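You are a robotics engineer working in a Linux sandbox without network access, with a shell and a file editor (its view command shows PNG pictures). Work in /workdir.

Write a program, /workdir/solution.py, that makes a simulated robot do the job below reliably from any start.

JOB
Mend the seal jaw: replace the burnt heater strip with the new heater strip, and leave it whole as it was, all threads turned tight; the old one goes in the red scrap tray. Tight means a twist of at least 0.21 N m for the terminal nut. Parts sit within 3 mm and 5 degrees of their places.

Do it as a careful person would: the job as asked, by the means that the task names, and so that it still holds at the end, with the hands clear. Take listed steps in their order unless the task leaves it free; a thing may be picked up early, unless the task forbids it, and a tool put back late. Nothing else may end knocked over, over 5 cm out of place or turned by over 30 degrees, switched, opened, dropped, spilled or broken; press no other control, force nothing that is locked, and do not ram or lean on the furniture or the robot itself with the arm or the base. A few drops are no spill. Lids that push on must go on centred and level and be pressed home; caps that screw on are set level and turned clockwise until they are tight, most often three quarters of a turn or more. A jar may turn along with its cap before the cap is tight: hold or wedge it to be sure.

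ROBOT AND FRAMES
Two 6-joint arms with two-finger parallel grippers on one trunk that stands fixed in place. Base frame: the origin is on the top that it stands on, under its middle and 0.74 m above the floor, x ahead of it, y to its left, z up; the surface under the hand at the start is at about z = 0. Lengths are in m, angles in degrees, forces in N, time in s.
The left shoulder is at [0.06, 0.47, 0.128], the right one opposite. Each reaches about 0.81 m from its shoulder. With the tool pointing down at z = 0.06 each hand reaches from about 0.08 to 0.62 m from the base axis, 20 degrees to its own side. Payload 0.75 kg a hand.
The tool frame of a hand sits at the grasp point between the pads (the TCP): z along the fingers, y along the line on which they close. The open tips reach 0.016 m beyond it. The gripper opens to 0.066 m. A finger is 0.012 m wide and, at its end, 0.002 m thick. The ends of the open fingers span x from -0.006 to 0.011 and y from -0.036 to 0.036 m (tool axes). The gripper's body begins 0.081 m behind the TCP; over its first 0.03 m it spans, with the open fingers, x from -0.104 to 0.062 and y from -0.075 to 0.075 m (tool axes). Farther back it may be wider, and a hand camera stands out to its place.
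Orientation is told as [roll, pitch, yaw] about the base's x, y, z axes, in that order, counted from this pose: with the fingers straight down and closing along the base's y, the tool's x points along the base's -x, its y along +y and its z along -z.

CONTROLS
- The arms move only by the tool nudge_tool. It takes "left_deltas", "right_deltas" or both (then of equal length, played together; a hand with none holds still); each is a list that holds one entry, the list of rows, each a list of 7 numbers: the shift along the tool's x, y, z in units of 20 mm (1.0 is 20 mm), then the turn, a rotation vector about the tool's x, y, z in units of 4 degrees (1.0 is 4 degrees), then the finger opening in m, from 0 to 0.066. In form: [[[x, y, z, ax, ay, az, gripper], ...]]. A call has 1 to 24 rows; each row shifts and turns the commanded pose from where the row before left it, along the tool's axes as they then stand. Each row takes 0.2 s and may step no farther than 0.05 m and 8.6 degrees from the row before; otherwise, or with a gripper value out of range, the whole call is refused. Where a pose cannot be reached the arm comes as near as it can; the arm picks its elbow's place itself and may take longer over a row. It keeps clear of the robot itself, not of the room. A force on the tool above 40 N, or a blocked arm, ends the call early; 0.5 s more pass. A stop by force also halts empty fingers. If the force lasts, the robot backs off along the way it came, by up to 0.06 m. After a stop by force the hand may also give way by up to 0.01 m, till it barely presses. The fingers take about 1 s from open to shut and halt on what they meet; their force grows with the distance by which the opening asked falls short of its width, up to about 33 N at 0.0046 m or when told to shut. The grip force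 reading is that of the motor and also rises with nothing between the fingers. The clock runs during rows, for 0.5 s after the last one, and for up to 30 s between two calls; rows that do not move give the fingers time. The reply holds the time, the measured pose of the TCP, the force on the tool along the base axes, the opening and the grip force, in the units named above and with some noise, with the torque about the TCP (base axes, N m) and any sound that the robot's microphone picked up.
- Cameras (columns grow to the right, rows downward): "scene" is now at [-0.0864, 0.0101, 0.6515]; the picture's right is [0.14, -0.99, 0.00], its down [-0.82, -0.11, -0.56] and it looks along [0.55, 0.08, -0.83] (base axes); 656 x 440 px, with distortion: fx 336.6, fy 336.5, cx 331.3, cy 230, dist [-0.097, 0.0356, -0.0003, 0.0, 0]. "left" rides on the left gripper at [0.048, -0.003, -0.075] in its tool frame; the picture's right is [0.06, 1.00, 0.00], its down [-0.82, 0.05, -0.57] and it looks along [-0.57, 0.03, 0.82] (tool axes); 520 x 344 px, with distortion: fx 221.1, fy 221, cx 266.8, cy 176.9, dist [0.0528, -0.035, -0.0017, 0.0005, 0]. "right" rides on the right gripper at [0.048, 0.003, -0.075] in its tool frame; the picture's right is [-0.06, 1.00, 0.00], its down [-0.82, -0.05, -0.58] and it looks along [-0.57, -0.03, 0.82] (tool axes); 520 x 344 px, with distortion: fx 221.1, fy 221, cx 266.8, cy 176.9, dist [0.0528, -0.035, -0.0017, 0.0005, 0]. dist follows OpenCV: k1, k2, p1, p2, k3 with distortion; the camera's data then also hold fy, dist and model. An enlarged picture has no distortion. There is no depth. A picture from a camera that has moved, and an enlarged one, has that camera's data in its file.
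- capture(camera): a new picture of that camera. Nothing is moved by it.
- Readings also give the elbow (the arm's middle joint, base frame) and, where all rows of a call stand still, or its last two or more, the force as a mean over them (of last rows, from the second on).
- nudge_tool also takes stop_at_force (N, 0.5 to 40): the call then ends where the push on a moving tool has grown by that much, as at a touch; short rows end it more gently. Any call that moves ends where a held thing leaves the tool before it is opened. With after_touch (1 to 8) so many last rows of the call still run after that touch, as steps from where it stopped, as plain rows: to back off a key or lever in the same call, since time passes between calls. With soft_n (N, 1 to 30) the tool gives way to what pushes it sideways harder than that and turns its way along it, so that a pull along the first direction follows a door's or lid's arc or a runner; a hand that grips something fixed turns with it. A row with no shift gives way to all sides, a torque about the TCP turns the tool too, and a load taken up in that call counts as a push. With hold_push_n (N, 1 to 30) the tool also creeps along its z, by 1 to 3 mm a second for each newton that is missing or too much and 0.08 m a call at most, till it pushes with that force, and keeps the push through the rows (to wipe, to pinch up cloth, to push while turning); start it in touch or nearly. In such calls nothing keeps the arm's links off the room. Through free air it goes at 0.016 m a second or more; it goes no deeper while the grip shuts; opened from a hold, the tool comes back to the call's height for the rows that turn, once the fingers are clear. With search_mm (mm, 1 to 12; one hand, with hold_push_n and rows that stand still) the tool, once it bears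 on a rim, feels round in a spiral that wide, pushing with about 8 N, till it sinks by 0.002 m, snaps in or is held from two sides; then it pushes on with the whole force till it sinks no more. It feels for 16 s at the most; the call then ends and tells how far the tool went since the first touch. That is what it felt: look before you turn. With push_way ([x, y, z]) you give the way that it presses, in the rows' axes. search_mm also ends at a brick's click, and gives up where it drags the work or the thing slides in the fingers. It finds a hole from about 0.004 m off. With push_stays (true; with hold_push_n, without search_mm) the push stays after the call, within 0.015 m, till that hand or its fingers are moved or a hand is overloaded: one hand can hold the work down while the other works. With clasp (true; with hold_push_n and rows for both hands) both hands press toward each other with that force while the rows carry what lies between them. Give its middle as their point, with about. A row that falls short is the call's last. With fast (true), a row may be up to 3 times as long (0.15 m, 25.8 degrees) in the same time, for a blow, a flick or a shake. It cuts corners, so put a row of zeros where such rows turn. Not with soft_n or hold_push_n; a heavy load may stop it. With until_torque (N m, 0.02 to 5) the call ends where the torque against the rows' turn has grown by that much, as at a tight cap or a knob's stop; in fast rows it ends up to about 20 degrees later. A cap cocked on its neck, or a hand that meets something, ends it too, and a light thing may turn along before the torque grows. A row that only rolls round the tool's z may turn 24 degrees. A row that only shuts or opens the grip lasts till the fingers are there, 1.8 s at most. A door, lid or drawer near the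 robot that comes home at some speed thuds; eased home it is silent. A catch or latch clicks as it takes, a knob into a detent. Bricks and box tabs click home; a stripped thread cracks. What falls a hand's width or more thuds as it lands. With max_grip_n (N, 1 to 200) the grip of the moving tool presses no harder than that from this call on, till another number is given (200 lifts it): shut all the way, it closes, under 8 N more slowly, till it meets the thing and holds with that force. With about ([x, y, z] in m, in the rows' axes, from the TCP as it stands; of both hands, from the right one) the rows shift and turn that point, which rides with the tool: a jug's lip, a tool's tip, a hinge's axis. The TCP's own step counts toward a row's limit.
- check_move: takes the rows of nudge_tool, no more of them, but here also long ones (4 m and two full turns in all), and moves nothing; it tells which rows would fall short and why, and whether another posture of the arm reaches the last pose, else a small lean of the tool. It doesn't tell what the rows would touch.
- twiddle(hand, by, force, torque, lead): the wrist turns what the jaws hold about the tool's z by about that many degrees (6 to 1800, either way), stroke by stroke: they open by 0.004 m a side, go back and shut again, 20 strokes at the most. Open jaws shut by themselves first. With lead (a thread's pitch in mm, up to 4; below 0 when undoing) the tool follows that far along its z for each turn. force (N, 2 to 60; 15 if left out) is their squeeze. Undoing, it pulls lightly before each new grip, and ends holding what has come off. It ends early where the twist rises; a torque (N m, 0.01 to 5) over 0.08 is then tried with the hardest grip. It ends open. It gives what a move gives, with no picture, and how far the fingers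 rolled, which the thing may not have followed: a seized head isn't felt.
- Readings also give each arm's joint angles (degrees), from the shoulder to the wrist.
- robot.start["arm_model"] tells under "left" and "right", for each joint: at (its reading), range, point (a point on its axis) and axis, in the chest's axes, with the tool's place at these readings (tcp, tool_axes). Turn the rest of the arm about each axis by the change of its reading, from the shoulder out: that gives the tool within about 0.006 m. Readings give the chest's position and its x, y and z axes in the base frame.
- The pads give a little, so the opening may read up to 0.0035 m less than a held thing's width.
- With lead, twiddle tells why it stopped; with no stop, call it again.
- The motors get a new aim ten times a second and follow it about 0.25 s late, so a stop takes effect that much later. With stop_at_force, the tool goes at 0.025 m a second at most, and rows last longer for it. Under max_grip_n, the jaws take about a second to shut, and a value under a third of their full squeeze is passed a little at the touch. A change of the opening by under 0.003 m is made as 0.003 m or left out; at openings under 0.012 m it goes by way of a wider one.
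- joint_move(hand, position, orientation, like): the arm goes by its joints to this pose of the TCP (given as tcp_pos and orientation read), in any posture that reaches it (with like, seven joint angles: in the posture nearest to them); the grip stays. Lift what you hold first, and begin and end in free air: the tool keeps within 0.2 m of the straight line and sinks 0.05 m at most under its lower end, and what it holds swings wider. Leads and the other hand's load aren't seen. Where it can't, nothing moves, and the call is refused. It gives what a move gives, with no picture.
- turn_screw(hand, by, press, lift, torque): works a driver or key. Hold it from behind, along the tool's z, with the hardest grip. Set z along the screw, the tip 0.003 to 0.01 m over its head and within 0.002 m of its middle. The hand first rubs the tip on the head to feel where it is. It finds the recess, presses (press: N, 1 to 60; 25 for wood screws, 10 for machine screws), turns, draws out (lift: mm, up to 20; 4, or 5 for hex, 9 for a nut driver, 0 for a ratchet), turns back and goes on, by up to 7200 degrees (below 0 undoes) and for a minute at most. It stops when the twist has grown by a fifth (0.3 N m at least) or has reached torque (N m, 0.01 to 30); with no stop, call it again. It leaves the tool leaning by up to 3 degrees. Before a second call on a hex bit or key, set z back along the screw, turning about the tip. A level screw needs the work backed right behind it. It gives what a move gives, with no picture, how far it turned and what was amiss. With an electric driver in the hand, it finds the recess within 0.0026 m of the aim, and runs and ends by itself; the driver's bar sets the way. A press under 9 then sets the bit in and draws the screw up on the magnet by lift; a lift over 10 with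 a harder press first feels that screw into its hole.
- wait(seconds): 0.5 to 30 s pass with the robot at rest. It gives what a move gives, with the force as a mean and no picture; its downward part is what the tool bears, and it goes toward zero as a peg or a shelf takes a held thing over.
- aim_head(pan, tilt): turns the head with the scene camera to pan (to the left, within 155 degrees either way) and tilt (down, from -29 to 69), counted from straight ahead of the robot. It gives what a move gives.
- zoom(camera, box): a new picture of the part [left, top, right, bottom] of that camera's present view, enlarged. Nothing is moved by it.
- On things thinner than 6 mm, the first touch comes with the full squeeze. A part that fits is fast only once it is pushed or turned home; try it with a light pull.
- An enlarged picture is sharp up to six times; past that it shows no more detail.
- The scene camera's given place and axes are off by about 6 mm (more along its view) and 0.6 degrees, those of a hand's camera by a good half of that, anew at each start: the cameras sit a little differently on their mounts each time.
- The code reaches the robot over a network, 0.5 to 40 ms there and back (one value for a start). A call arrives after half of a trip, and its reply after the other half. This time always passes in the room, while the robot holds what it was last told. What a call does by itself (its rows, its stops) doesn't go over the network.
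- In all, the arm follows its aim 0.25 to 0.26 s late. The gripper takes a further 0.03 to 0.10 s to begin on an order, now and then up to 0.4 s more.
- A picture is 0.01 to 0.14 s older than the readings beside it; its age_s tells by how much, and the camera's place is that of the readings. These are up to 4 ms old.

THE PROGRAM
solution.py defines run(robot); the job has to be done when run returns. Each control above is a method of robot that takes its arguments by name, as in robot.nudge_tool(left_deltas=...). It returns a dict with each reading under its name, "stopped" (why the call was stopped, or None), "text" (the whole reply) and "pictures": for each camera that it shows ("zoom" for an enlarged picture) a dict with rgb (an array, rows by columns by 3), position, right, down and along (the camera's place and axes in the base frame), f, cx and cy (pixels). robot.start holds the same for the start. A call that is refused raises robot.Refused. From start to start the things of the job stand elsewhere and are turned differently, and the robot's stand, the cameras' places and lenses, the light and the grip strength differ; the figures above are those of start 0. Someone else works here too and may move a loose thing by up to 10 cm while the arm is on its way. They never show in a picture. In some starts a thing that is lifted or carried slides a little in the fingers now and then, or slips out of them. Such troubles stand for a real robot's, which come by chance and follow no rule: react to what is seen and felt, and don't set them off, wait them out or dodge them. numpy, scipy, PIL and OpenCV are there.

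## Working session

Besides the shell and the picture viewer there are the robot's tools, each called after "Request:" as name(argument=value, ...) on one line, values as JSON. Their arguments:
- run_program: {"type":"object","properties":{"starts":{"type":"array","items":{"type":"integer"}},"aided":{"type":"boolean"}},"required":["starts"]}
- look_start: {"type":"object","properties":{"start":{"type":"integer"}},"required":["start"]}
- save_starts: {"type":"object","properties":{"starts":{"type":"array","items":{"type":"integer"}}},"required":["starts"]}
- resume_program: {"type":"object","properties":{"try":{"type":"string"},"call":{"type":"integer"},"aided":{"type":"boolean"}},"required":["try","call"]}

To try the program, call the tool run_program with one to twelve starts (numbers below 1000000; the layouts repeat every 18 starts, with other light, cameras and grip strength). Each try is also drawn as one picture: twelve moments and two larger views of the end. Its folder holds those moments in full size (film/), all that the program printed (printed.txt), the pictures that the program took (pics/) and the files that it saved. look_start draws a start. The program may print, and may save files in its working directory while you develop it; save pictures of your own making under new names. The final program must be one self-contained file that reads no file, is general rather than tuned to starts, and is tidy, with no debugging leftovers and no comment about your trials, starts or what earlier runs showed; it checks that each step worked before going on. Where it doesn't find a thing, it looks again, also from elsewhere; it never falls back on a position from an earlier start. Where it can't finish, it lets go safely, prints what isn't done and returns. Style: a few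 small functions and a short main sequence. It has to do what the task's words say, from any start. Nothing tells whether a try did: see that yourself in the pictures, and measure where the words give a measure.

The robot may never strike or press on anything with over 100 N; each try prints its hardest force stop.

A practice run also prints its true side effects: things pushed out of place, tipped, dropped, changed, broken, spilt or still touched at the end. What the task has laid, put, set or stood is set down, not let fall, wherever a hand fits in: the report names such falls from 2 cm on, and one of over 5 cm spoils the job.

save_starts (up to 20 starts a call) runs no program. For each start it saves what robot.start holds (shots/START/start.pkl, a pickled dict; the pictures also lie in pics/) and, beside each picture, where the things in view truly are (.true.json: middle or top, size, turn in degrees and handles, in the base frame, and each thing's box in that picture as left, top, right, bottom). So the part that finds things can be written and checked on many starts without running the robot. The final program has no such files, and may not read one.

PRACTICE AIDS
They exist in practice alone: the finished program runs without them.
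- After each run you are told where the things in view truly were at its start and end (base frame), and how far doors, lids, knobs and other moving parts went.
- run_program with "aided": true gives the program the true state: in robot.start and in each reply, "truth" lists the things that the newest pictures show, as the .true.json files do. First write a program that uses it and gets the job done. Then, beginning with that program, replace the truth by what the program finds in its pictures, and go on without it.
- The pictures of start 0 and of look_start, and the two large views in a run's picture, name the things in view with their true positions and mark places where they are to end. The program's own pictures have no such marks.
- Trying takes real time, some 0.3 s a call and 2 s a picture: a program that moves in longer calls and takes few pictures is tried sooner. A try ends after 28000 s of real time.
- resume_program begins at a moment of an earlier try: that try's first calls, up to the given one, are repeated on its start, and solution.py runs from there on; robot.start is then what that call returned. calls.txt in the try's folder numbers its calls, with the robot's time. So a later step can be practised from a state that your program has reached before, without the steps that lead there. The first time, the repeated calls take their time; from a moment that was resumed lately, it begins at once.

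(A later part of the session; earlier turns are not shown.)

View /workdir/pics/all0.png

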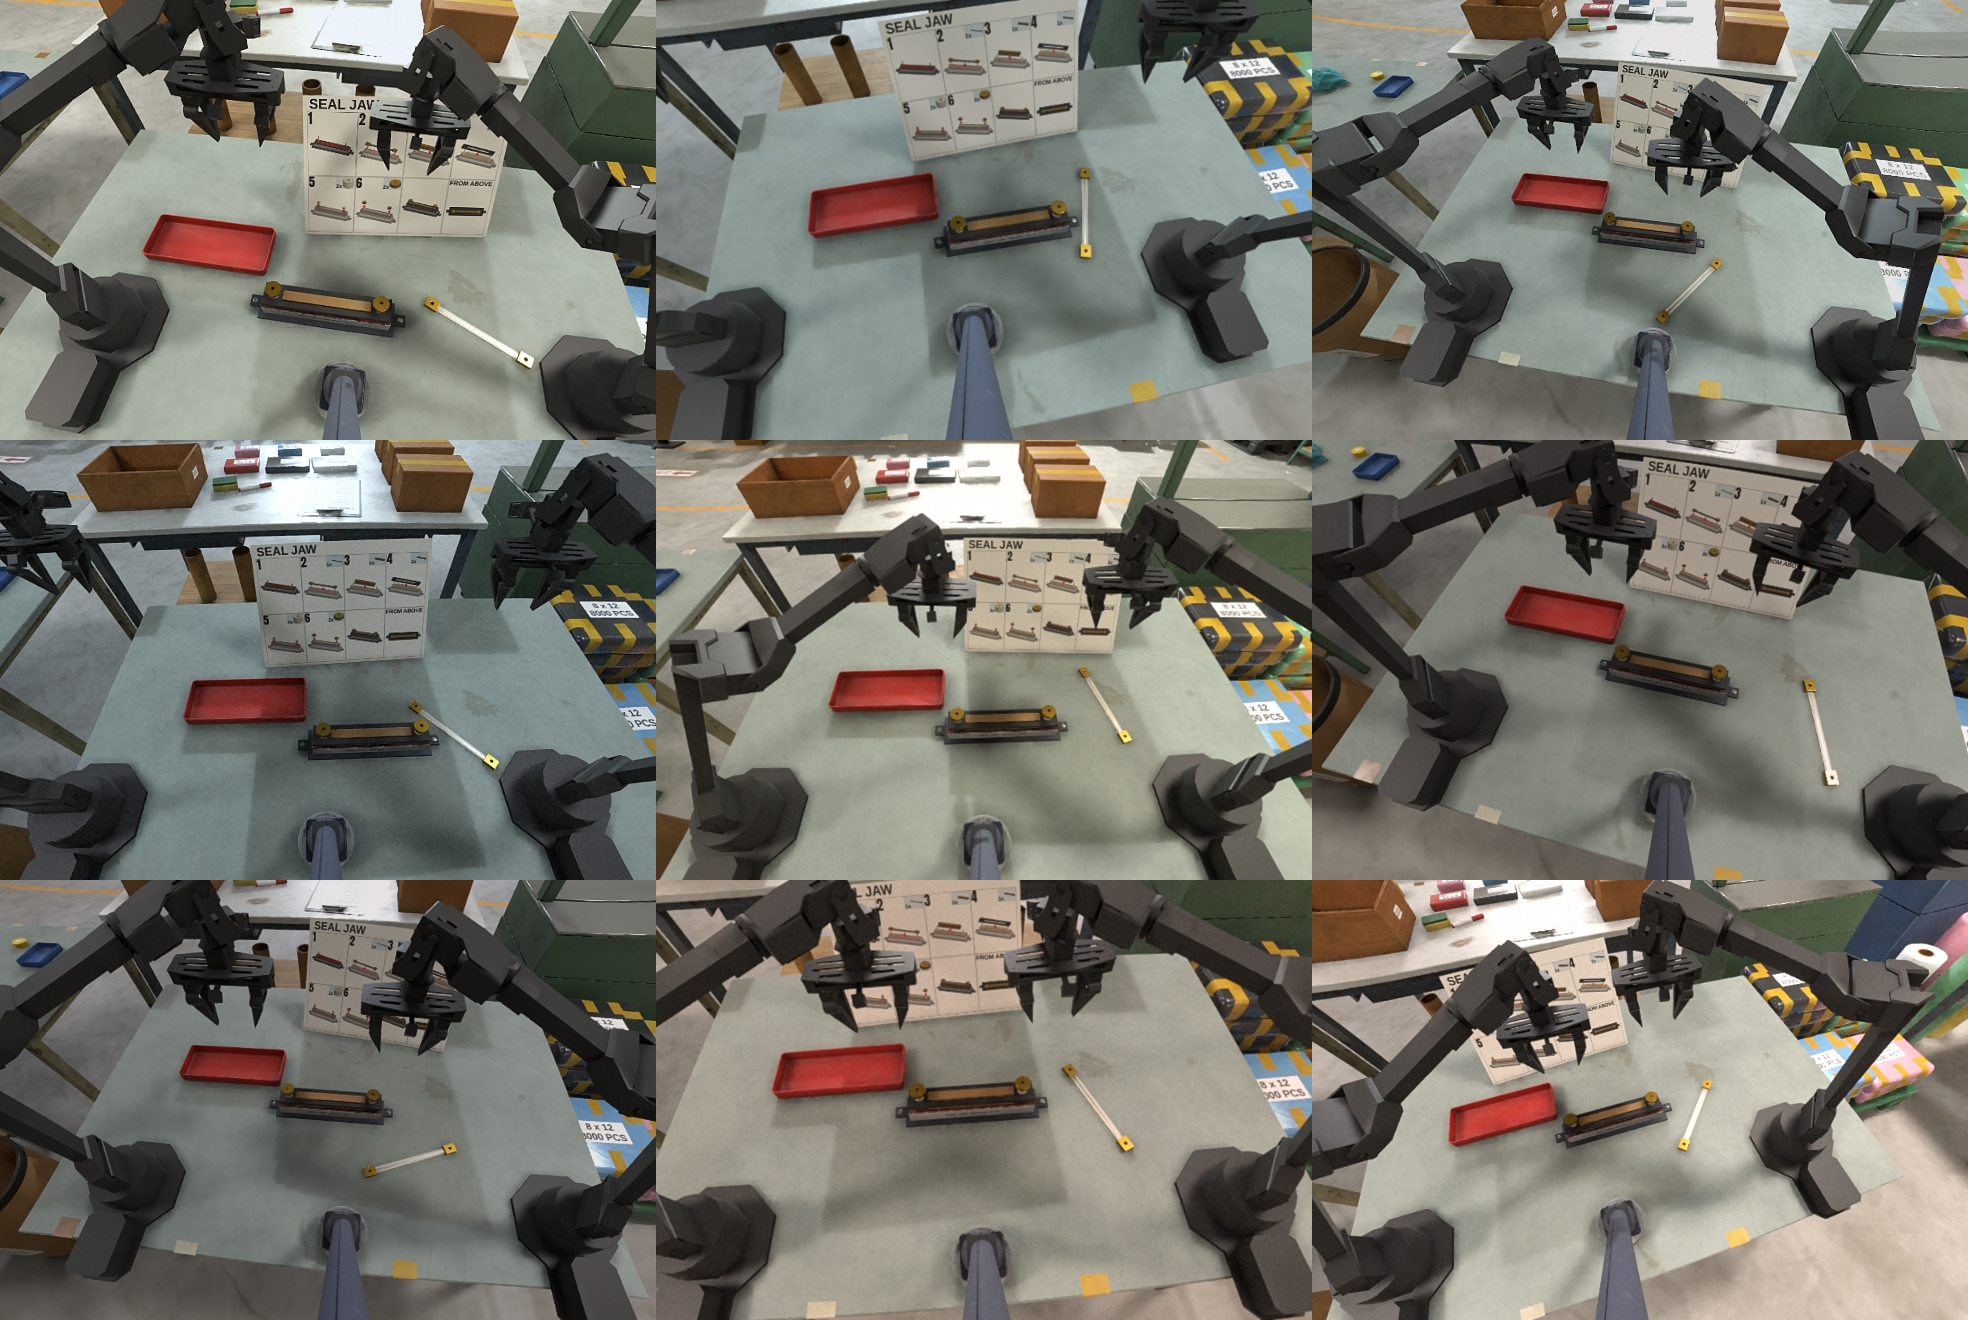

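View /workdir/pics/all1.png

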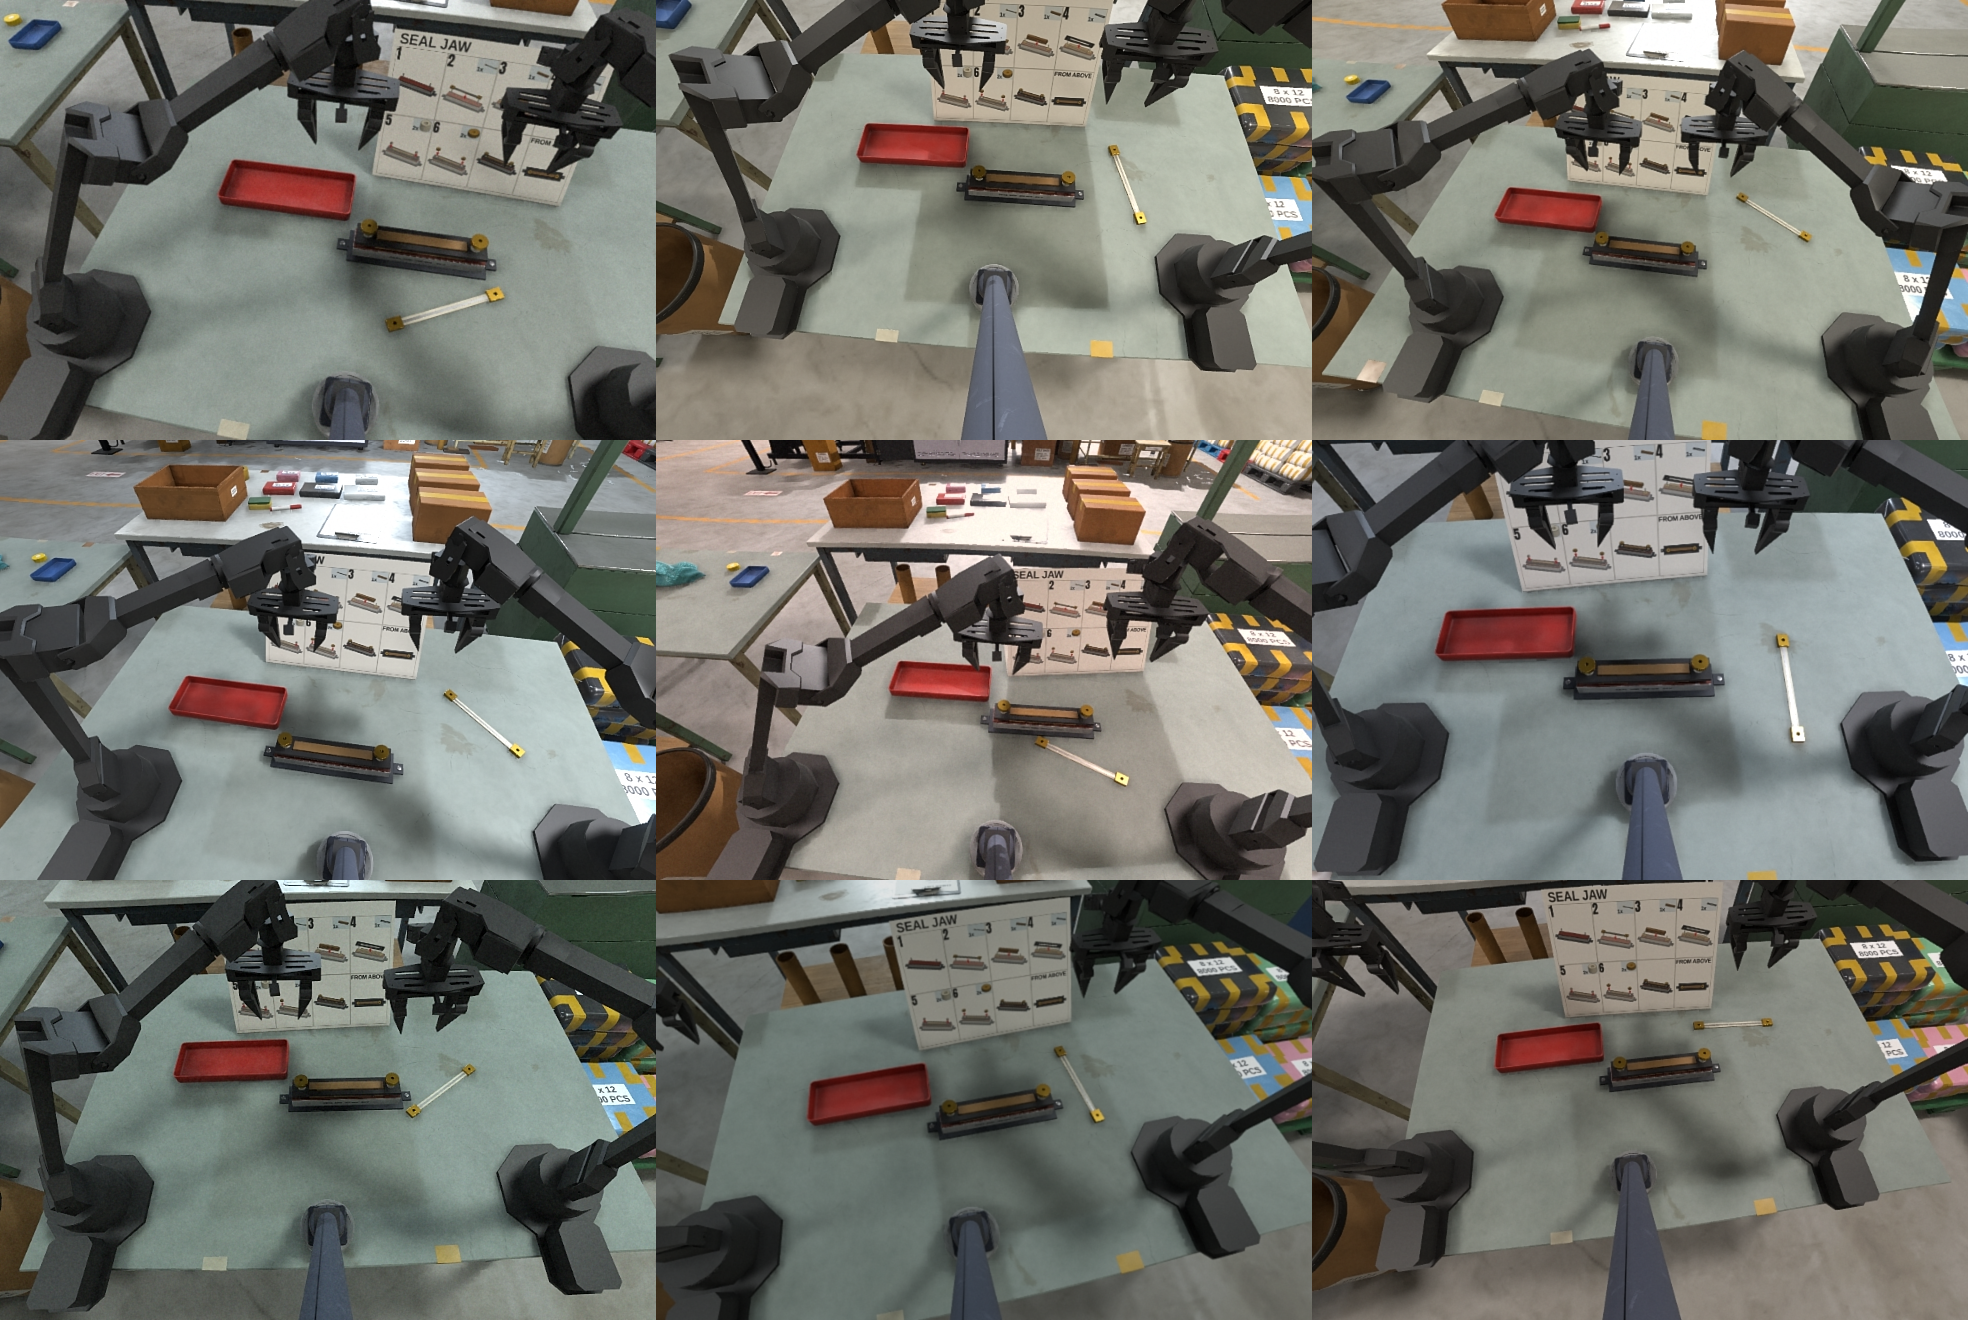

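```bash
cd /workdir; python3 -c "
import json,pickle
for i in range(18):
    t=json.load(open(f'shots/{i}/pics/000_scene.true.json'))['things']
    d=pickle.load(open(f'shots/{i}/start.pkl','rb'))
    print(i, d['left_tcp_pos'],d['right_tcp_pos'],d['head pan, tilt'], d['pictures']['scene']['position'],d['pictures']['scene']['f'],d['pictures']['left']['f'], d['chest position'])
    for x in t:
        if 'centre' in x: print('    ',x['name'],x['centre'],x['size'],x['yaw'],x['foot_top_z'])
" | head -150
cat > solution.py <<'EOF'
def run(robot):
    robot.zoom(camera="scene", box=[220, 0, 440, 165])
    for b in ([230,20,330,90],[320,10,425,80],[240,85,340,160],[325,70,430,145],[275,185,425,265],[275,200,345,260],[360,190,430,250],[395,160,465,265]):
        robot.zoom(camera="scene", box=b)
EOF
```

```text
0 [0.2862, 0.2081, 0.3165] [0.3473, -0.0621, 0.2396] [7.8, 56.0] [-0.0864  0.0101  0.6515] 336.6 221.1 [-0.0, -0.0001, 0.1281]
     new heater strip [0.148, -0.249, 0.005] [0.228, 0.022, 0.01] -117.0 [0.0, 0.01]
     seal cover [0.15, 0.05, 0.047] [0.168, 0.036, 0.021] -90.0 [0.036, 0.057]
     clamp frame [0.15, 0.05, 0.05] [0.244, 0.044, 0.008] -90.0 [0.046, 0.054]
     terminal nut [0.15, 0.15, 0.073] [0.03, 0.029, 0.015] -90.0 [0.066, 0.081]
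     terminal nut [0.15, -0.05, 0.073] [0.03, 0.029, 0.015] -90.0 [0.066, 0.081]
     leaflet [0.446, -0.069, 0.133] [0.42, 0.193, 0.265] -83.0 [0.0, 0.265]
     red scrap tray [0.26, 0.33, 0.015] [0.28, 0.11, 0.03] -90.0 [0.0, 0.03]
1 [0.397, 0.4705, 0.3024] [0.2876, -0.3613, 0.3082] [-9.5, 64.1] [-0.0963 -0.0106  0.6413] 337.2 221.1 [0.0001, -0.0002, 0.1281]
     new heater strip [0.222, -0.28, 0.005] [0.228, 0.022, 0.01] 163.0 [0.0, 0.01]
     seal cover [0.2, -0.1, 0.047] [0.168, 0.036, 0.021] -90.0 [0.036, 0.057]
     clamp frame [0.2, -0.1, 0.05] [0.244, 0.044, 0.008] -90.0 [0.046, 0.054]
     terminal nut [0.2, 0.0, 0.073] [0.03, 0.029, 0.015] -90.0 [0.066, 0.081]
     terminal nut [0.2, -0.2, 0.073] [0.03, 0.029, 0.015] -90.0 [0.066, 0.081]
     leaflet [0.532, -0.115, 0.133] [0.42, 0.193, 0.265] -86.0 [0.0, 0.265]
     red scrap tray [0.31, 0.18, 0.015] [0.28, 0.11, 0.03] -90.0 [0.0, 0.03]
2 [0.373, 0.2559, 0.2416] [0.2874, -0.0314, 0.2396] [8.3, 58.2] [-0.089   0.0104  0.6487] 275.6 221.1 [0.0, -0.0, 0.1279]
     new heater strip [0.164, -0.077, 0.005] [0.228, 0.022, 0.01] -39.0 [0.0, 0.01]
     seal cover [0.3, 0.05, 0.047] [0.168, 0.036, 0.021] -90.0 [0.036, 0.057]
     clamp frame [0.3, 0.05, 0.05] [0.244, 0.044, 0.008] -90.0 [0.046, 0.054]
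     ceramic bush [0.3, 0.15, 0.06] [0.018, 0.017, 0.012] -90.0 [0.054, 0.066]
     terminal nut [0.3, 0.15, 0.073] [0.03, 0.029, 0.015] -90.0 [0.066, 0.081]
     terminal nut [0.3, -0.05, 0.073] [0.03, 0.029, 0.015] -90.0 [0.066, 0.081]
     red scrap tray [0.41, 0.33, 0.015] [0.28, 0.11, 0.03] -90.0 [0.0, 0.03]
     leaflet [0.636, -0.008, 0.133] [0.42, 0.193, 0.265] -98.0 [0.0, 0.265]
3 [0.3974, 0.4709, 0.3022] [0.3198, -0.3409, 0.3063] [-2.4, 52.9] [-0.0823 -0.0032  0.6556] 314.9 221.1 [-0.0002, 0.0001, 0.1279]
     new heater strip [0.213, -0.291, 0.005] [0.228, 0.022, 0.01] 44.0 [0.0, 0.01]
     seal cover [0.2, -0.1, 0.047] [0.168, 0.036, 0.021] -90.0 [0.036, 0.057]
     clamp frame [0.2, -0.1, 0.05] [0.244, 0.044, 0.008] -90.0 [0.046, 0.054]
     terminal nut [0.2, 0.0, 0.073] [0.03, 0.029, 0.015] -90.0 [0.066, 0.081]
     terminal nut [0.2, -0.2, 0.073] [0.03, 0.029, 0.015] -90.0 [0.066, 0.081]
     leaflet [0.522, -0.058, 0.133] [0.42, 0.193, 0.265] -87.0 [0.0, 0.265]
     red scrap tray [0.31, 0.18, 0.015] [0.28, 0.11, 0.03] -90.0 [0.0, 0.03]
4 [0.3426, 0.0816, 0.24] [0.3301, -0.2556, 0.2677] [-2.4, 52.1] [-0.0815 -0.0033  0.6568] 307.0 221.1 [0.0002, 0.0001, 0.1278]
     new heater strip [0.311, -0.311, 0.005] [0.228, 0.022, 0.01] -165.0 [0.0, 0.01]
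     seal cover [0.25, -0.05, 0.047] [0.168, 0.036, 0.021] -90.0 [0.036, 0.057]
     clamp frame [0.25, -0.05, 0.05] [0.244, 0.044, 0.008] -90.0 [0.046, 0.054]
     terminal nut [0.25, 0.05, 0.073] [0.03, 0.029, 0.015] -90.0 [0.066, 0.081]
     terminal nut [0.25, -0.15, 0.073] [0.03, 0.029, 0.015] -90.0 [0.066, 0.081]
     red scrap tray [0.36, 0.23, 0.015] [0.28, 0.11, 0.03] -90.0 [0.0, 0.03]
     leaflet [0.58, -0.176, 0.133] [0.42, 0.193, 0.265] -93.0 [0.0, 0.265]
5 [0.3047, 0.179, 0.2417] [0.3325, -0.1171, 0.241] [14.1, 60.9] [-0.0936  0.0167  0.6454] 327.0 221.1 [0.0003, -0.0002, 0.128]
     new heater strip [0.207, -0.283, 0.005] [0.228, 0.022, 0.01] -167.0 [0.0, 0.01]
     seal cover [0.25, 0.05, 0.047] [0.168, 0.036, 0.021] -90.0 [0.036, 0.057]
     clamp frame [0.25, 0.05, 0.05] [0.244, 0.044, 0.008] -90.0 [0.046, 0.054]
     ceramic bush [0.25, -0.05, 0.06] [0.018, 0.017, 0.012] -90.0 [0.054, 0.066]
     terminal nut [0.25, 0.15, 0.073] [0.03, 0.029, 0.015] -90.0 [0.066, 0.081]
     terminal nut [0.25, -0.05, 0.073] [0.03, 0.029, 0.015] -90.0 [0.066, 0.081]
     red scrap tray [0.36, 0.33, 0.015] [0.28, 0.11, 0.03] -90.0 [0.0, 0.03]
     leaflet [0.583, -0.009, 0.133] [0.42, 0.193, 0.265] -91.0 [0.0, 0.265]
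6 [0.2859, 0.2086, 0.3035] [0.2771, -0.0807, 0.2726] [5.0, 59.2] [-0.0897  0.0062  0.6475] 297.1 221.1 [0.0001, 0.0001, 0.1279]
     new heater strip [0.177, -0.147, 0.005] [0.228, 0.022, 0.01] -69.0 [0.0, 0.01]
     seal cover [0.3, 0.05, 0.047] [0.168, 0.036, 0.021] -90.0 [0.036, 0.057]
     clamp frame [0.3, 0.05, 0.05] [0.244, 0.044, 0.008] -90.0 [0.046, 0.054]
     ceramic bush [0.3, 0.15, 0.06] [0.018, 0.017, 0.012] -90.0 [0.054, 0.066]
     ceramic bush [0.3, -0.05, 0.06] [0.018, 0.017, 0.012] -90.0 [0.054, 0.066]
     terminal nut [0.3, 0.15, 0.073] [0.03, 0.029, 0.015] -90.0 [0.066, 0.081]
     terminal nut [0.3, -0.05, 0.073] [0.03, 0.029, 0.015] -90.0 [0.066, 0.081]
     red scrap tray [0.41, 0.33, 0.015] [0.28, 0.11, 0.03] -90.0 [0.0, 0.03]
     leaflet [0.641, -0.061, 0.133] [0.42, 0.193, 0.265] -97.0 [0.0, 0.265]
7 [0.325, 0.1372, 0.2411] [0.3244, -0.1371, 0.2409] [-4.7, 58.6] [-0.0889 -0.0058  0.6483] 366.6 221.1 [-0.0, -0.0, 0.1281]
     new heater strip [0.282, -0.257, 0.005] [0.228, 0.022, 0.01] -158.0 [0.0, 0.01]
     seal cover [0.3, 0.0, 0.047] [0.168, 0.036, 0.021] -90.0 [0.036, 0.057]
     clamp frame [0.3, 0.0, 0.05] [0.244, 0.044, 0.008] -90.0 [0.046, 0.054]
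     ceramic bush [0.3, 0.1, 0.06] [0.018, 0.017, 0.012] -90.0 [0.054, 0.066]
     ceramic bush [0.3, -0.1, 0.06] [0.018, 0.017, 0.012] -90.0 [0.054, 0.066]
     terminal nut [0.3, 0.1, 0.073] [0.03, 0.029, 0.015] -90.0 [0.066, 0.081]
     terminal nut [0.3, -0.1, 0.073] [0.03, 0.029, 0.015] -90.0 [0.066, 0.081]
     red scrap tray [0.41, 0.28, 0.015] [0.28, 0.11, 0.03] -90.0 [0.0, 0.03]
     leaflet [0.656, 0.071, 0.133] [0.42, 0.193, 0.265] -87.0 [0.0, 0.265]
8 [0.2868, 0.0316, 0.2403] [0.3061, -0.176, 0.2764] [-17.6, 59.5] [-0.0931 -0.0212  0.6471] 274.3 221.1 [-0.0, -0.0, 0.1279]
     new heater strip [0.209, -0.264, 0.005] [0.228, 0.022, 0.01] -41.0 [0.0, 0.01]
     seal cover [0.25, -0.05, 0.047] [0.168, 0.036, 0.021] -90.0 [0.036, 0.057]
     clamp frame [0.25, -0.05, 0.05] [0.244, 0.044, 0.008] -90.0 [0.046, 0.054]
     ceramic bush [0.25, 0.05, 0.06] [0.018, 0.017, 0.012] -90.0 [0.054, 0.066]
     ceramic bush [0.25, -0.15, 0.06] [0.018, 0.017, 0.012] -90.0 [0.054, 0.066]
     terminal nut [0.25, 0.05, 0.073] [0.03, 0.029, 0.015] -90.0 [0.066, 0.081]
     terminal nut [0.25, -0.15, 0.073] [0.03, 0.029, 0.015] -90.0 [0.066, 0.081]
     red scrap tray [0.36, 0.23, 0.015] [0.28, 0.11, 0.03] -90.0 [0.0, 0.03]
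     leaflet [0.587, 0.055, 0.133] [0.42, 0.193, 0.265] -86.0 [0.0, 0.265]
9 [0.3464, 0.0637, 0.2401] [0.3505, -0.2269, 0.242] [9.6, 56.4] [-0.0872  0.0123  0.651 ] 379.1 221.1 [-0.0, -0.0002, 0.1282]
     new heater strip [0.193, -0.158, 0.005] [0.228, 0.022, 0.01] 115.0 [0.0, 0.01]
     seal cover [0.3, -0.1, 0.047] [0.168, 0.036, 0.021] -90.0 [0.036, 0.057]
     clamp frame [0.3, -0.1, 0.05] [0.244, 0.044, 0.008] -90.0 [0.046, 0.054]
     ceramic bush [0.3, 0.0, 0.06] [0.018, 0.017, 0.012] -90.0 [0.054, 0.066]
     ceramic bush [0.3, -0.2, 0.06] [0.018, 0.017, 0.012] -90.0 [0.054, 0.066]
     terminal nut [0.3, 0.0, 0.073] [0.03, 0.029, 0.015] -90.0 [0.066, 0.081]
     terminal nut [0.3, -0.2, 0.073] [0.03, 0.029, 0.015] -90.0 [0.066, 0.081]
     red scrap tray [0.41, 0.18, 0.015] [0.28, 0.11, 0.03] -90.0 [0.0, 0.03]
     leaflet [0.577, -0.207, 0.133] [0.42, 0.193, 0.265] -92.0 [0.0, 0.265]
10 [0.3416, 0.0869, 0.2404] [0.2894, -0.2028, 0.2796] [3.6, 68.6] [-0.1018  0.0037  0.6369] 287.7 221.1 [0.0, -0.0001, 0.1278]
     new heater strip [0.294, -0.32, 0.005] [0.228, 0.022, 0.01] 13.0 [0.0, 0.01]
     seal cover [0.25, -0.05, 0.047] [0.168, 0.036, 0.021] -90.0 [0.036, 0.057]
     clamp frame [0.25, -0.05, 0.05] [0.244, 0.044, 0.008] -90.0 [0.046, 0.054]
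     ceramic bush [0.25, 0.05, 0.06] [0.018, 0.017, 0.012] -90.0 [0.054, 0.066]
     terminal nut [0.25, 0.05, 0.073] [0.03, 0.029, 0.015] -90.0 [0.066, 0.081]
     terminal nut [0.25, -0.15, 0.073] [0.03, 0.029, 0.015] -90.0 [0.066, 0.081]
     red scrap tray [0.36, 0.23, 0.015] [0.28, 0.11, 0.03] -90.0 [0.0, 0.03]
     leaflet [0.556, -0.014, 0.133] [0.42, 0.193, 0.265] -89.0 [0.0, 0.265]
11 [0.321, 0.1465, 0.2414] [0.344, -0.0787, 0.2405] [8.0, 57.0] [-0.0853  0.0104  0.6466] 294.6 221.1 [-0.0001, -0.0001, 0.128]
     new heater strip [0.424, -0.29, 0.005] [0.228, 0.022, 0.01] -124.0 [0.0, 0.01]
     seal cover [0.25, 0.05, 0.047] [0.168, 0.036, 0.021] -90.0 [0.036, 0.057]
     clamp frame [0.25, 0.05, 0.05] [0.244, 0.044, 0.008] -90.0 [0.046, 0.054]
     terminal nut [0.25, 0.15, 0.073] [0.03, 0.029, 0.015] -90.0 [0.066, 0.081]
     terminal nut [0.25, -0.05, 0.073] [0.03, 0.029, 0.015] -90.0 [0.066, 0.081]
     leaflet [0.574, 0.102, 0.133] [0.42, 0.193, 0.265] -91.0 [0.0, 0.265]
     red scrap tray [0.36, 0.33, 0.015] [0.28, 0.11, 0.03] -90.0 [0.0, 0.03]
12 [0.3234, 0.1407, 0.241] [0.3322, -0.1173, 0.2637] [8.0, 50.4] [-0.0804  0.0112  0.6592] 305.7 221.1 [0.0002, 0.0002, 0.128]
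     new heater strip [0.347, -0.301, 0.005] [0.228, 0.022, 0.01] -135.0 [0.0, 0.01]
     seal cover [0.2, 0.05, 0.047] [0.168, 0.036, 0.021] -90.0 [0.036, 0.057]
     clamp frame [0.2, 0.05, 0.05] [0.244, 0.044, 0.008] -90.0 [0.046, 0.054]
     terminal nut [0.2, 0.15, 0.073] [0.03, 0.029, 0.015] -90.0 [0.066, 0.081]
     terminal nut [0.2, -0.05, 0.073] [0.03, 0.029, 0.015] -90.0 [0.066, 0.081]
     leaflet [0.556, 0.068, 0.133] [0.42, 0.193, 0.265] -91.0 [0.0, 0.265]
     red scrap tray [0.31, 0.33, 0.015] [0.28, 0.11, 0.03] -90.0 [0.0, 0.03]
13 [0.2873, 0.0269, 0.24] [0.2823, -0.2135, 0.3009] [3.6, 50.2] [-0.0797  0.0051  0.6593] 283.6 221.1 [-0.0, 0.0, 0.128]
     new heater strip [0.204, -0.191, 0.005] [0.228, 0.022, 0.01] -114.0 [0.0, 0.01]
     seal cover [0.3, -0.1, 0.047] [0.168, 0.036, 0.021] -90.0 [0.036, 0.057]
     clamp frame [0.3, -0.1, 0.05] [0.244, 0.044, 0.008] -90.0 [0.046, 0.054]
     ceramic bush [0.3, 0.0, 0.06] [0.018, 0.017, 0.012] -90.0 [0.054, 0.066]
     ceramic bush [0.3, -0.2, 0.06] [0.018, 0.017, 0.012] -90.0 [0.054, 0.066]
     terminal nut [0.3, 0.0, 0.073] [0.03, 0.029, 0.015] -90.0 [0.066, 0.081]
     terminal nut [0.3, -0.2, 0.073] [0.03, 0.029, 0.015] -90.0 [0.066, 0.081]
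     red scrap tray [0.41, 0.18, 0.015] [0.28, 0.11, 0.03] -90.0 [0.0, 0.03]
     leaflet [0.572, -0.205, 0.133] [0.42, 0.193, 0.265] -83.0 [0.0, 0.265]
14 [0.3381, 0.0999, 0.2408] [0.3213, -0.1458, 0.2412] [-1.1, 63.1] [-0.0944 -0.0013  0.6428] 363.4 221.1 [0.0, 0.0, 0.1279]
     new heater strip [0.183, -0.285, 0.005] [0.228, 0.022, 0.01] -3.0 [0.0, 0.01]
     seal cover [0.2, 0.0, 0.047] [0.168, 0.036, 0.021] -90.0 [0.036, 0.057]
     clamp frame [0.2, 0.0, 0.05] [0.244, 0.044, 0.008] -90.0 [0.046, 0.054]
     terminal nut [0.2, 0.1, 0.073] [0.03, 0.029, 0.015] -90.0 [0.066, 0.081]
     terminal nut [0.2, -0.1, 0.073] [0.03, 0.029, 0.015] -90.0 [0.066, 0.081]
     leaflet [0.541, 0.066, 0.133] [0.42, 0.193, 0.265] -85.0 [0.0, 0.265]
     red scrap tray [0.31, 0.28, 0.015] [0.28, 0.11, 0.03] -90.0 [0.0, 0.03]
15 [0.3449, 0.0708, 0.2405] [0.3061, -0.1752, 0.2413] [-2.0, 60.7] [-0.0914 -0.0024  0.6456] 316.0 221.1 [0.0, 0.0001, 0.1279]
     new heater strip [0.315, -0.289, 0.005] [0.228, 0.022, 0.01] 125.0 [0.0, 0.01]
     seal cover [0.3, -0.05, 0.047] [0.168, 0.036, 0.021] -90.0 [0.036, 0.057]
     clamp frame [0.3, -0.05, 0.05] [0.244, 0.044, 0.008] -90.0 [0.046, 0.054]
     ceramic bush [0.3, 0.05, 0.06] [0.018, 0.017, 0.012] -90.0 [0.054, 0.066]
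     ceramic bush [0.3, -0.15, 0.06] [0.018, 0.017, 0.012] -90.0 [0.054, 0.066]
     terminal nut [0.3, 0.05, 0.073] [0.03, 0.029, 0.015] -90.0 [0.066, 0.081]
     terminal nut [0.3, -0.15, 0.073] [0.03, 0.029, 0.015] -90.0 [0.066, 0.081]
     red scrap tray [0.41, 0.23, 0.015] [0.28, 0.11, 0.03] -90.0 [0.0, 0.03]
     leaflet [0.618, 0.029, 0.133] [0.42, 0.193, 0.265] -88.0 [0.0, 0.265]
16 [0.3958, 0.4702, 0.2364] [0.3568, -0.3215, 0.2425] [-11.1, 60.4] [-0.0921 -0.0133  0.6461] 321.9 221.1 [0.0, -0.0001, 0.1279]
     new heater strip [0.301, -0.313, 0.005] [0.228, 0.022, 0.01] -173.0 [0.0, 0.01]
     seal cover [0.25, -0.1, 0.047] [0.168, 0.036, 0.021] -90.0 [0.036, 0.057]
     clamp frame [0.25, -0.1, 0.05] [0.244, 0.044, 0.008] -90.0 [0.046, 0.054]
     terminal nut [0.25, 0.0, 0.073] [0.03, 0.029, 0.015] -90.0 [0.066, 0.081]
     terminal nut [0.25, -0.2, 0.073] [0.03, 0.029, 0.015] -90.0 [0.066, 0.081]
     leaflet [0.582, -0.151, 0.133] [0.42, 0.193, 0.265] -87.0 [0.0, 0.265]
```

Request:
run_program(starts=[1], aided=true)

```text
start 1: the program ran to its end; ended at 1 s after 9 calls; force stops 0; side effects: none; picture: runs/003_start1/film.png
truly, at the start (base frame, m): new heater strip middle [0.222, -0.28, 0.005], turned 163.0 degrees; seal cover middle [0.2, -0.1, 0.047], turned -90.0 degrees; clamp frame middle [0.2, -0.1, 0.05], turned -90.0 degrees; terminal nut middle [0.2, 0.0, 0.073], turned -90.0 degrees; terminal nut middle [0.2, -0.2, 0.073], turned -90.0 degrees; red scrap tray top [0.31, 0.18, 0.004], turned -90.0 degrees; leaflet middle [0.532, -0.115, 0.133], turned -86.0 degrees; red scrap tray middle [0.31, 0.18, 0.015], turned -90.0 degrees
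truly, at the end (base frame, m): new heater strip middle [0.222, -0.28, 0.005], turned 163.0 degrees; seal cover middle [0.2, -0.1, 0.047], turned -90.0 degrees; clamp frame middle [0.2, -0.1, 0.05], turned -90.0 degrees; ceramic bush middle [0.2, -0.2, 0.06], turned -90.0 degrees; terminal nut middle [0.2, 0.0, 0.073], turned -90.0 degrees; terminal nut middle [0.2, -0.2, 0.073], turned -90.0 degrees; red scrap tray top [0.31, 0.18, 0.004], turned -90.0 degrees; leaflet middle [0.532, -0.115, 0.133], turned -86.0 degrees; red scrap tray middle [0.31, 0.18, 0.015], turned -90.0 degrees
```

```bash
cd /workdir; ls -R runs/003_start1; cat runs/003_start1/calls.txt; cat runs/003_start1/pics/001*.json; cat > montage.py <<'EOF'
import sys
from PIL import Image, ImageDraw
def montage(files, out, cols=3, size=None):
    ims=[Image.open(f).convert('RGB') for f in files]
    if size: ims=[i.resize((size,int(i.height*size/i.width)),Image.LANCZOS) for i in ims]
    w=max(i.width for i in ims); h=max(i.height for i in ims)
    rows=(len(ims)+cols-1)//cols
    W=Image.new('RGB',(w*cols,h*rows))
    for k,i in enumerate(ims):
        W.paste(i,(w*(k%cols),h*(k//cols)))
        ImageDraw.Draw(W).text((w*(k%cols)+3,h*(k//cols)+3),files[k].split('/')[-1],fill=(255,255,0))
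    W.save(out)
if __name__=='__main__':
    size=int(sys.argv[3]) if sys.argv[3]!='0' else None
    montage(sys.argv[4:],sys.argv[1],int(sys.argv[2]),size)
EOF
python3 montage.py pics/m.png 3 0 runs/003_start1/pics/00[1-9]*.png
```

```text
runs/003_start1:
calls.txt
film
film.png
pics
printed.txt
solution.py

runs/003_start1/film:
00_0s.png
01_0s.png
02_0s.png
03_0s.png
04_0s.png
05_0s.png
06_1s.png
07_1s.png
08_1s.png
09_1s.png
10_1s.png
11_1s.png

runs/003_start1/pics:
000_left.json
000_left.png
000_right.json
000_right.png
000_scene.json
000_scene.png
001_zoom.json
001_zoom.png
002_zoom.json
002_zoom.png
003_zoom.json
003_zoom.png
004_zoom.json
004_zoom.png
005_zoom.json
005_zoom.png
006_zoom.json
006_zoom.png
007_zoom.json
007_zoom.png
008_zoom.json
008_zoom.png
009_zoom.json
009_zoom.png
1 0.1 s zoom
2 0.1 s zoom
3 0.2 s zoom
4 0.2 s zoom
5 0.3 s zoom
6 0.3 s zoom
7 0.4 s zoom
8 0.4 s zoom
9 0.5 s zoom
{"position": [-0.0963, -0.0106, 0.6413], "right": [-0.1643, -0.9864, 0.0], "down": [-0.8873, 0.1478, -0.4369], "along": [0.431, -0.0718, -0.8995], "f": 849.9, "cx": 331.4, "cy": 608.1, "age_s": 0.023}
```

View /workdir/pics/m.png

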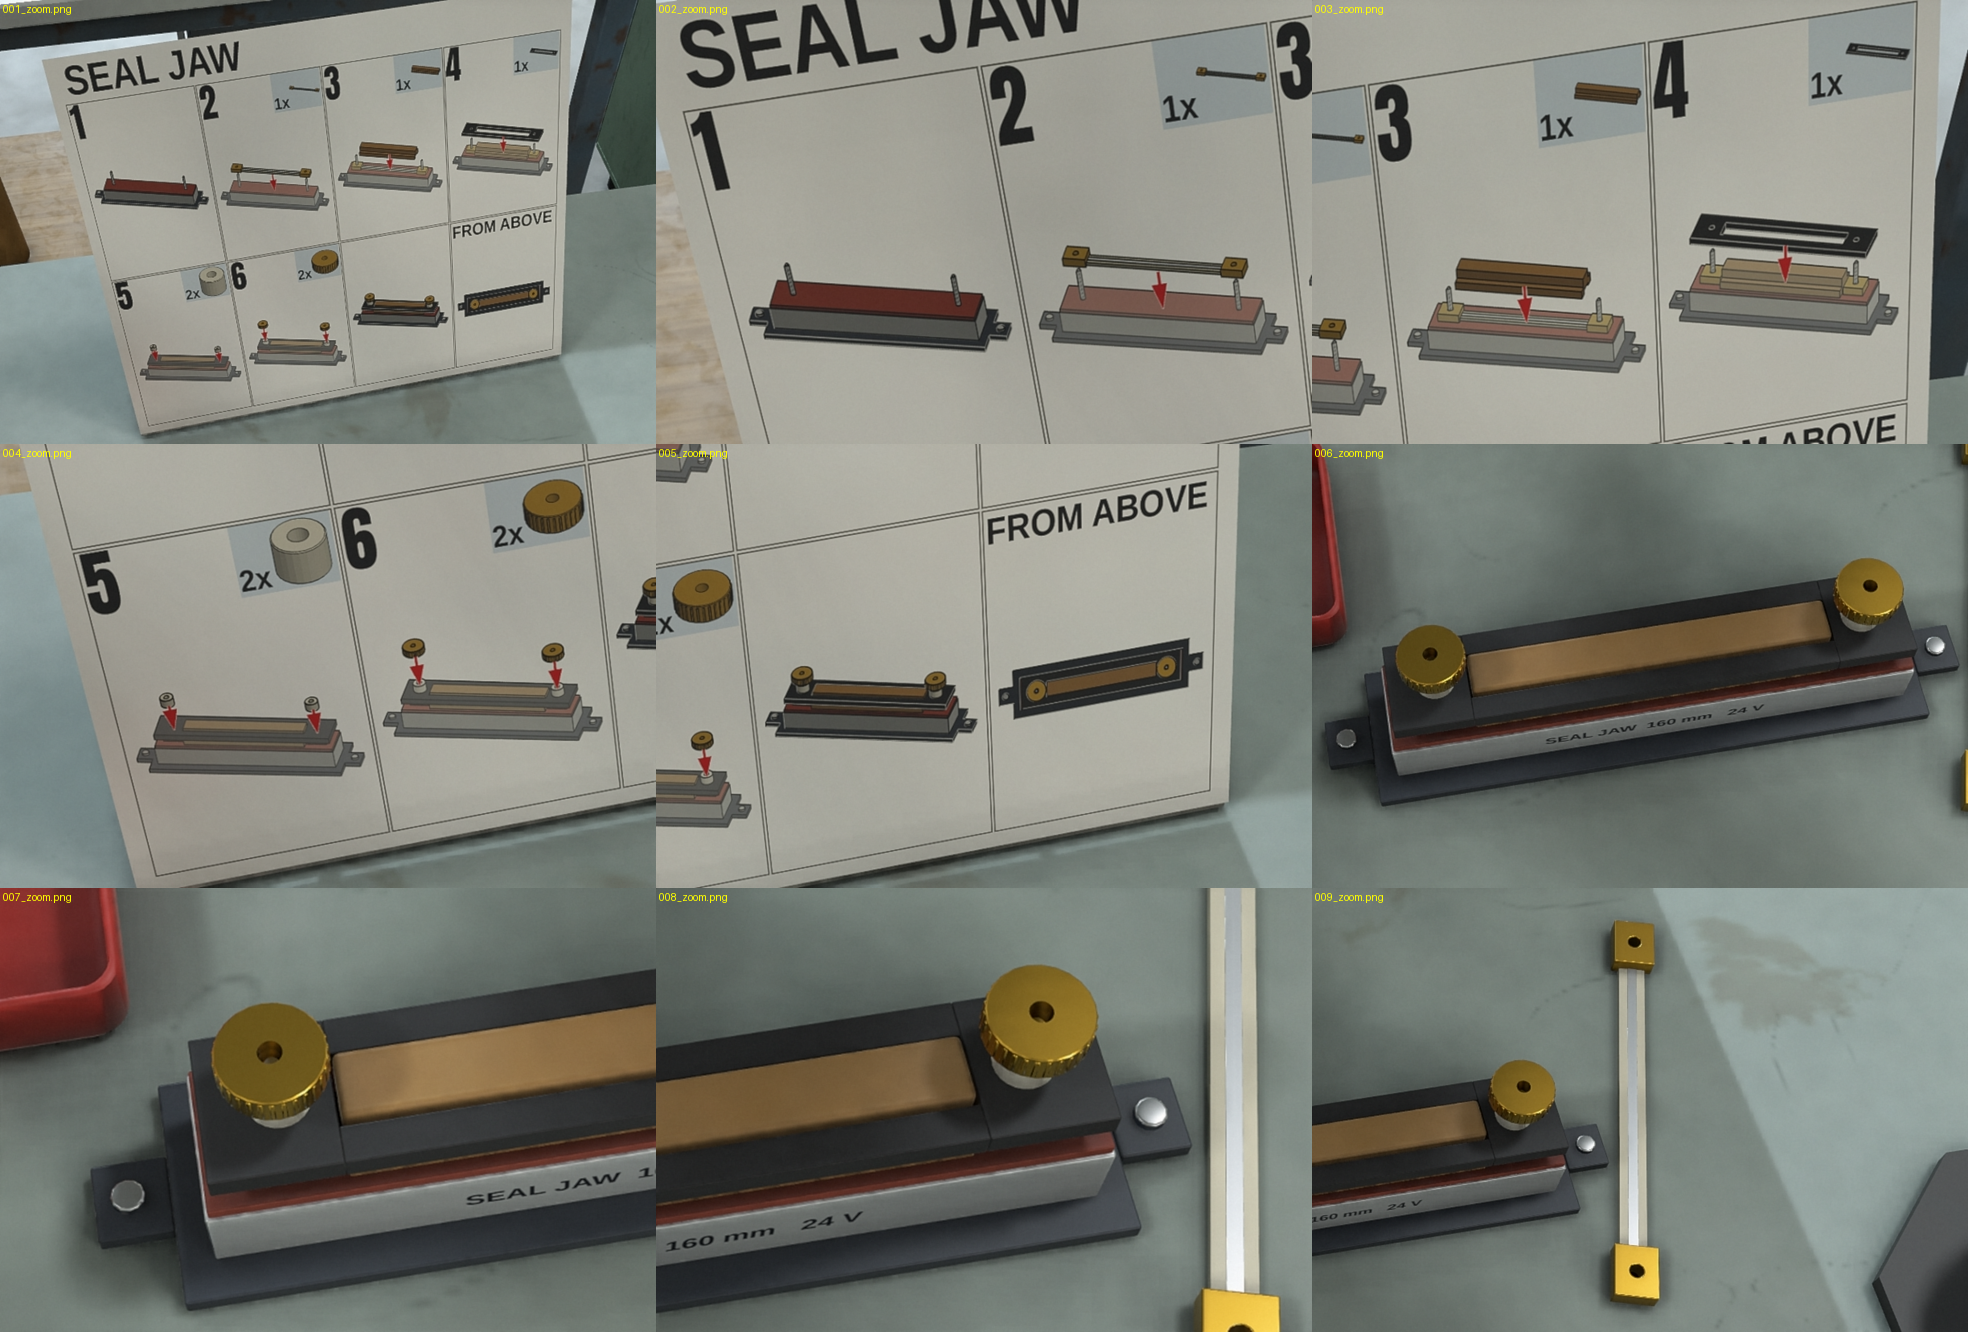

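```bash
cd /workdir; mkdir -p dev
cat > dev/exp_base.py <<'EOF'
import numpy as np, pickle, time, os
from scipy.spatial.transform import Rotation as Rot
DOWN = np.diag([-1.0, 1.0, -1.0])
def ori(r,p,y): return Rot.from_euler('xyz',[r,p,y],degrees=True).as_matrix()@DOWN
def rpy(R): return Rot.from_matrix(R@DOWN).as_euler('xyz',degrees=True)
np.set_printoptions(precision=4,suppress=True,linewidth=200)
class Arm:
    def __init__(s,robot,side):
        s.robot,s.side=robot,side
        s.take(robot.start); s.cp,s.cR=s.p.copy(),s.R.copy(); s.grip=robot.start[side+'_opening']
        s.grip=min(s.grip,0.066)
    def take(s,r):
        s.r=r; s.p=np.array(r[s.side+'_tcp_pos']); s.R=ori(*r[s.side+'_orientation']); s.f=np.array(r[s.side+'_ft_force'])
    def rows(s,p,R,grip,step=0.04,n=1):
        rv=Rot.from_matrix(s.cR.T@R).as_rotvec(degrees=True)
        n=max(n,int(np.ceil(np.linalg.norm(p-s.cp)/step)),int(np.ceil(np.linalg.norm(rv)/8)))
        d=(p-s.cp)/n; out=[]; Rk=s.cR
        for k in range(n):
            out.append([*(Rk.T@d/0.02),*(rv/n/4),grip]); Rk=Rk@Rot.from_rotvec(rv/n,degrees=True).as_matrix()
        return [[float(v) for v in r] for r in out]
    def go(s,p=None,R=None,grip=None,step=0.04,n=1,still=0,**kw):
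        p=s.cp if p is None else np.array(p,float); R=s.cR if R is None else R; grip=s.grip if grip is None else grip
        rows=s.rows(p,R,grip,step,n)+[[0,0,0,0,0,0,grip]]*still
        for k in range(0,len(rows),24):
            r=s.robot.nudge_tool(**{s.side+'_deltas':[rows[k:k+24]]},**kw)
        s.cp,s.cR,s.grip=p.copy(),R.copy(),grip; s.take(r); return r
    def show(s,tag=''):
        r=s.r
        print(f"{tag} t={r['time']} cmd",s.cp*1000,rpy(s.cR).round(1),'meas',s.p*1000,rpy(s.R).round(1),'F',s.f,'T',r[s.side+'_wrist_torque'],'op',r[s.side+'_opening'],r[s.side+'_grip_force'],r['stopped'],list(r.get('pictures',{})))
    def settle(s,p,R,n=4,tol=0.0004,verbose=True):
        p=np.array(p,float)
        for k in range(n):
            e=p-s.p; er=Rot.from_matrix(R@s.R.T).as_rotvec()
            if np.linalg.norm(e)<tol and np.linalg.norm(er)<0.005: break
            s.go(s.cp+e,Rot.from_rotvec(er).as_matrix()@s.cR)
            if verbose: s.show('  settle')
EOF
cat dev/exp_base.py > solution.py; cat >> solution.py <<'EOF'
def run(robot):
    print(os.getcwd(), os.listdir('.'), os.path.exists('/workdir/dev'))
    R=Arm(robot,'right'); L=Arm(robot,'left')
    print(robot.start['truth'])
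    t=time.time()
    L.go([0.25,0.3,0.25],ori(0,0,0)); L.show('L')
    print(time.time()-t); print(L.r['text']); print(L.r.keys())
    R.go([0.25,-0.15,0.2],ori(0,0,0)); R.show('a')
    for k in range(3):
        R.go(); R.show('still')
    R.settle([0.25,-0.15,0.2],ori(0,0,0))
    t=time.time(); robot.capture(camera='right'); print('cap',time.time()-t)
    R.go(R.cp+[0,0,-0.08]); R.show('b')
    R.settle([0.25,-0.15,0.12],ori(0,0,0))
    robot.capture(camera='right');robot.capture(camera='scene')
    for ax in range(3):
        for sg in (1,-1):
            for k in range(8):
                d=np.zeros(3); d[ax]=sg*0.001*(1 if ax<2 else 1)
                R.go(R.cp+d); R.show(f'step{ax}{sg}')
    R.go(None,ori(0,0,90)); R.show('yaw90')
    R.settle([0.25,-0.05,0.12],ori(0,0,90))
    robot.capture(camera='right');robot.capture(camera='scene')
    R.go(None,ori(0,0,0));R.go(None,ori(0,0,-90)); R.show('yaw-90')
    R.settle([0.25,-0.05,0.12],ori(0,0,-90))
    robot.capture(camera='right');robot.capture(camera='scene')
    print(R.r['text'])
EOF
```

```text
(no output)
```

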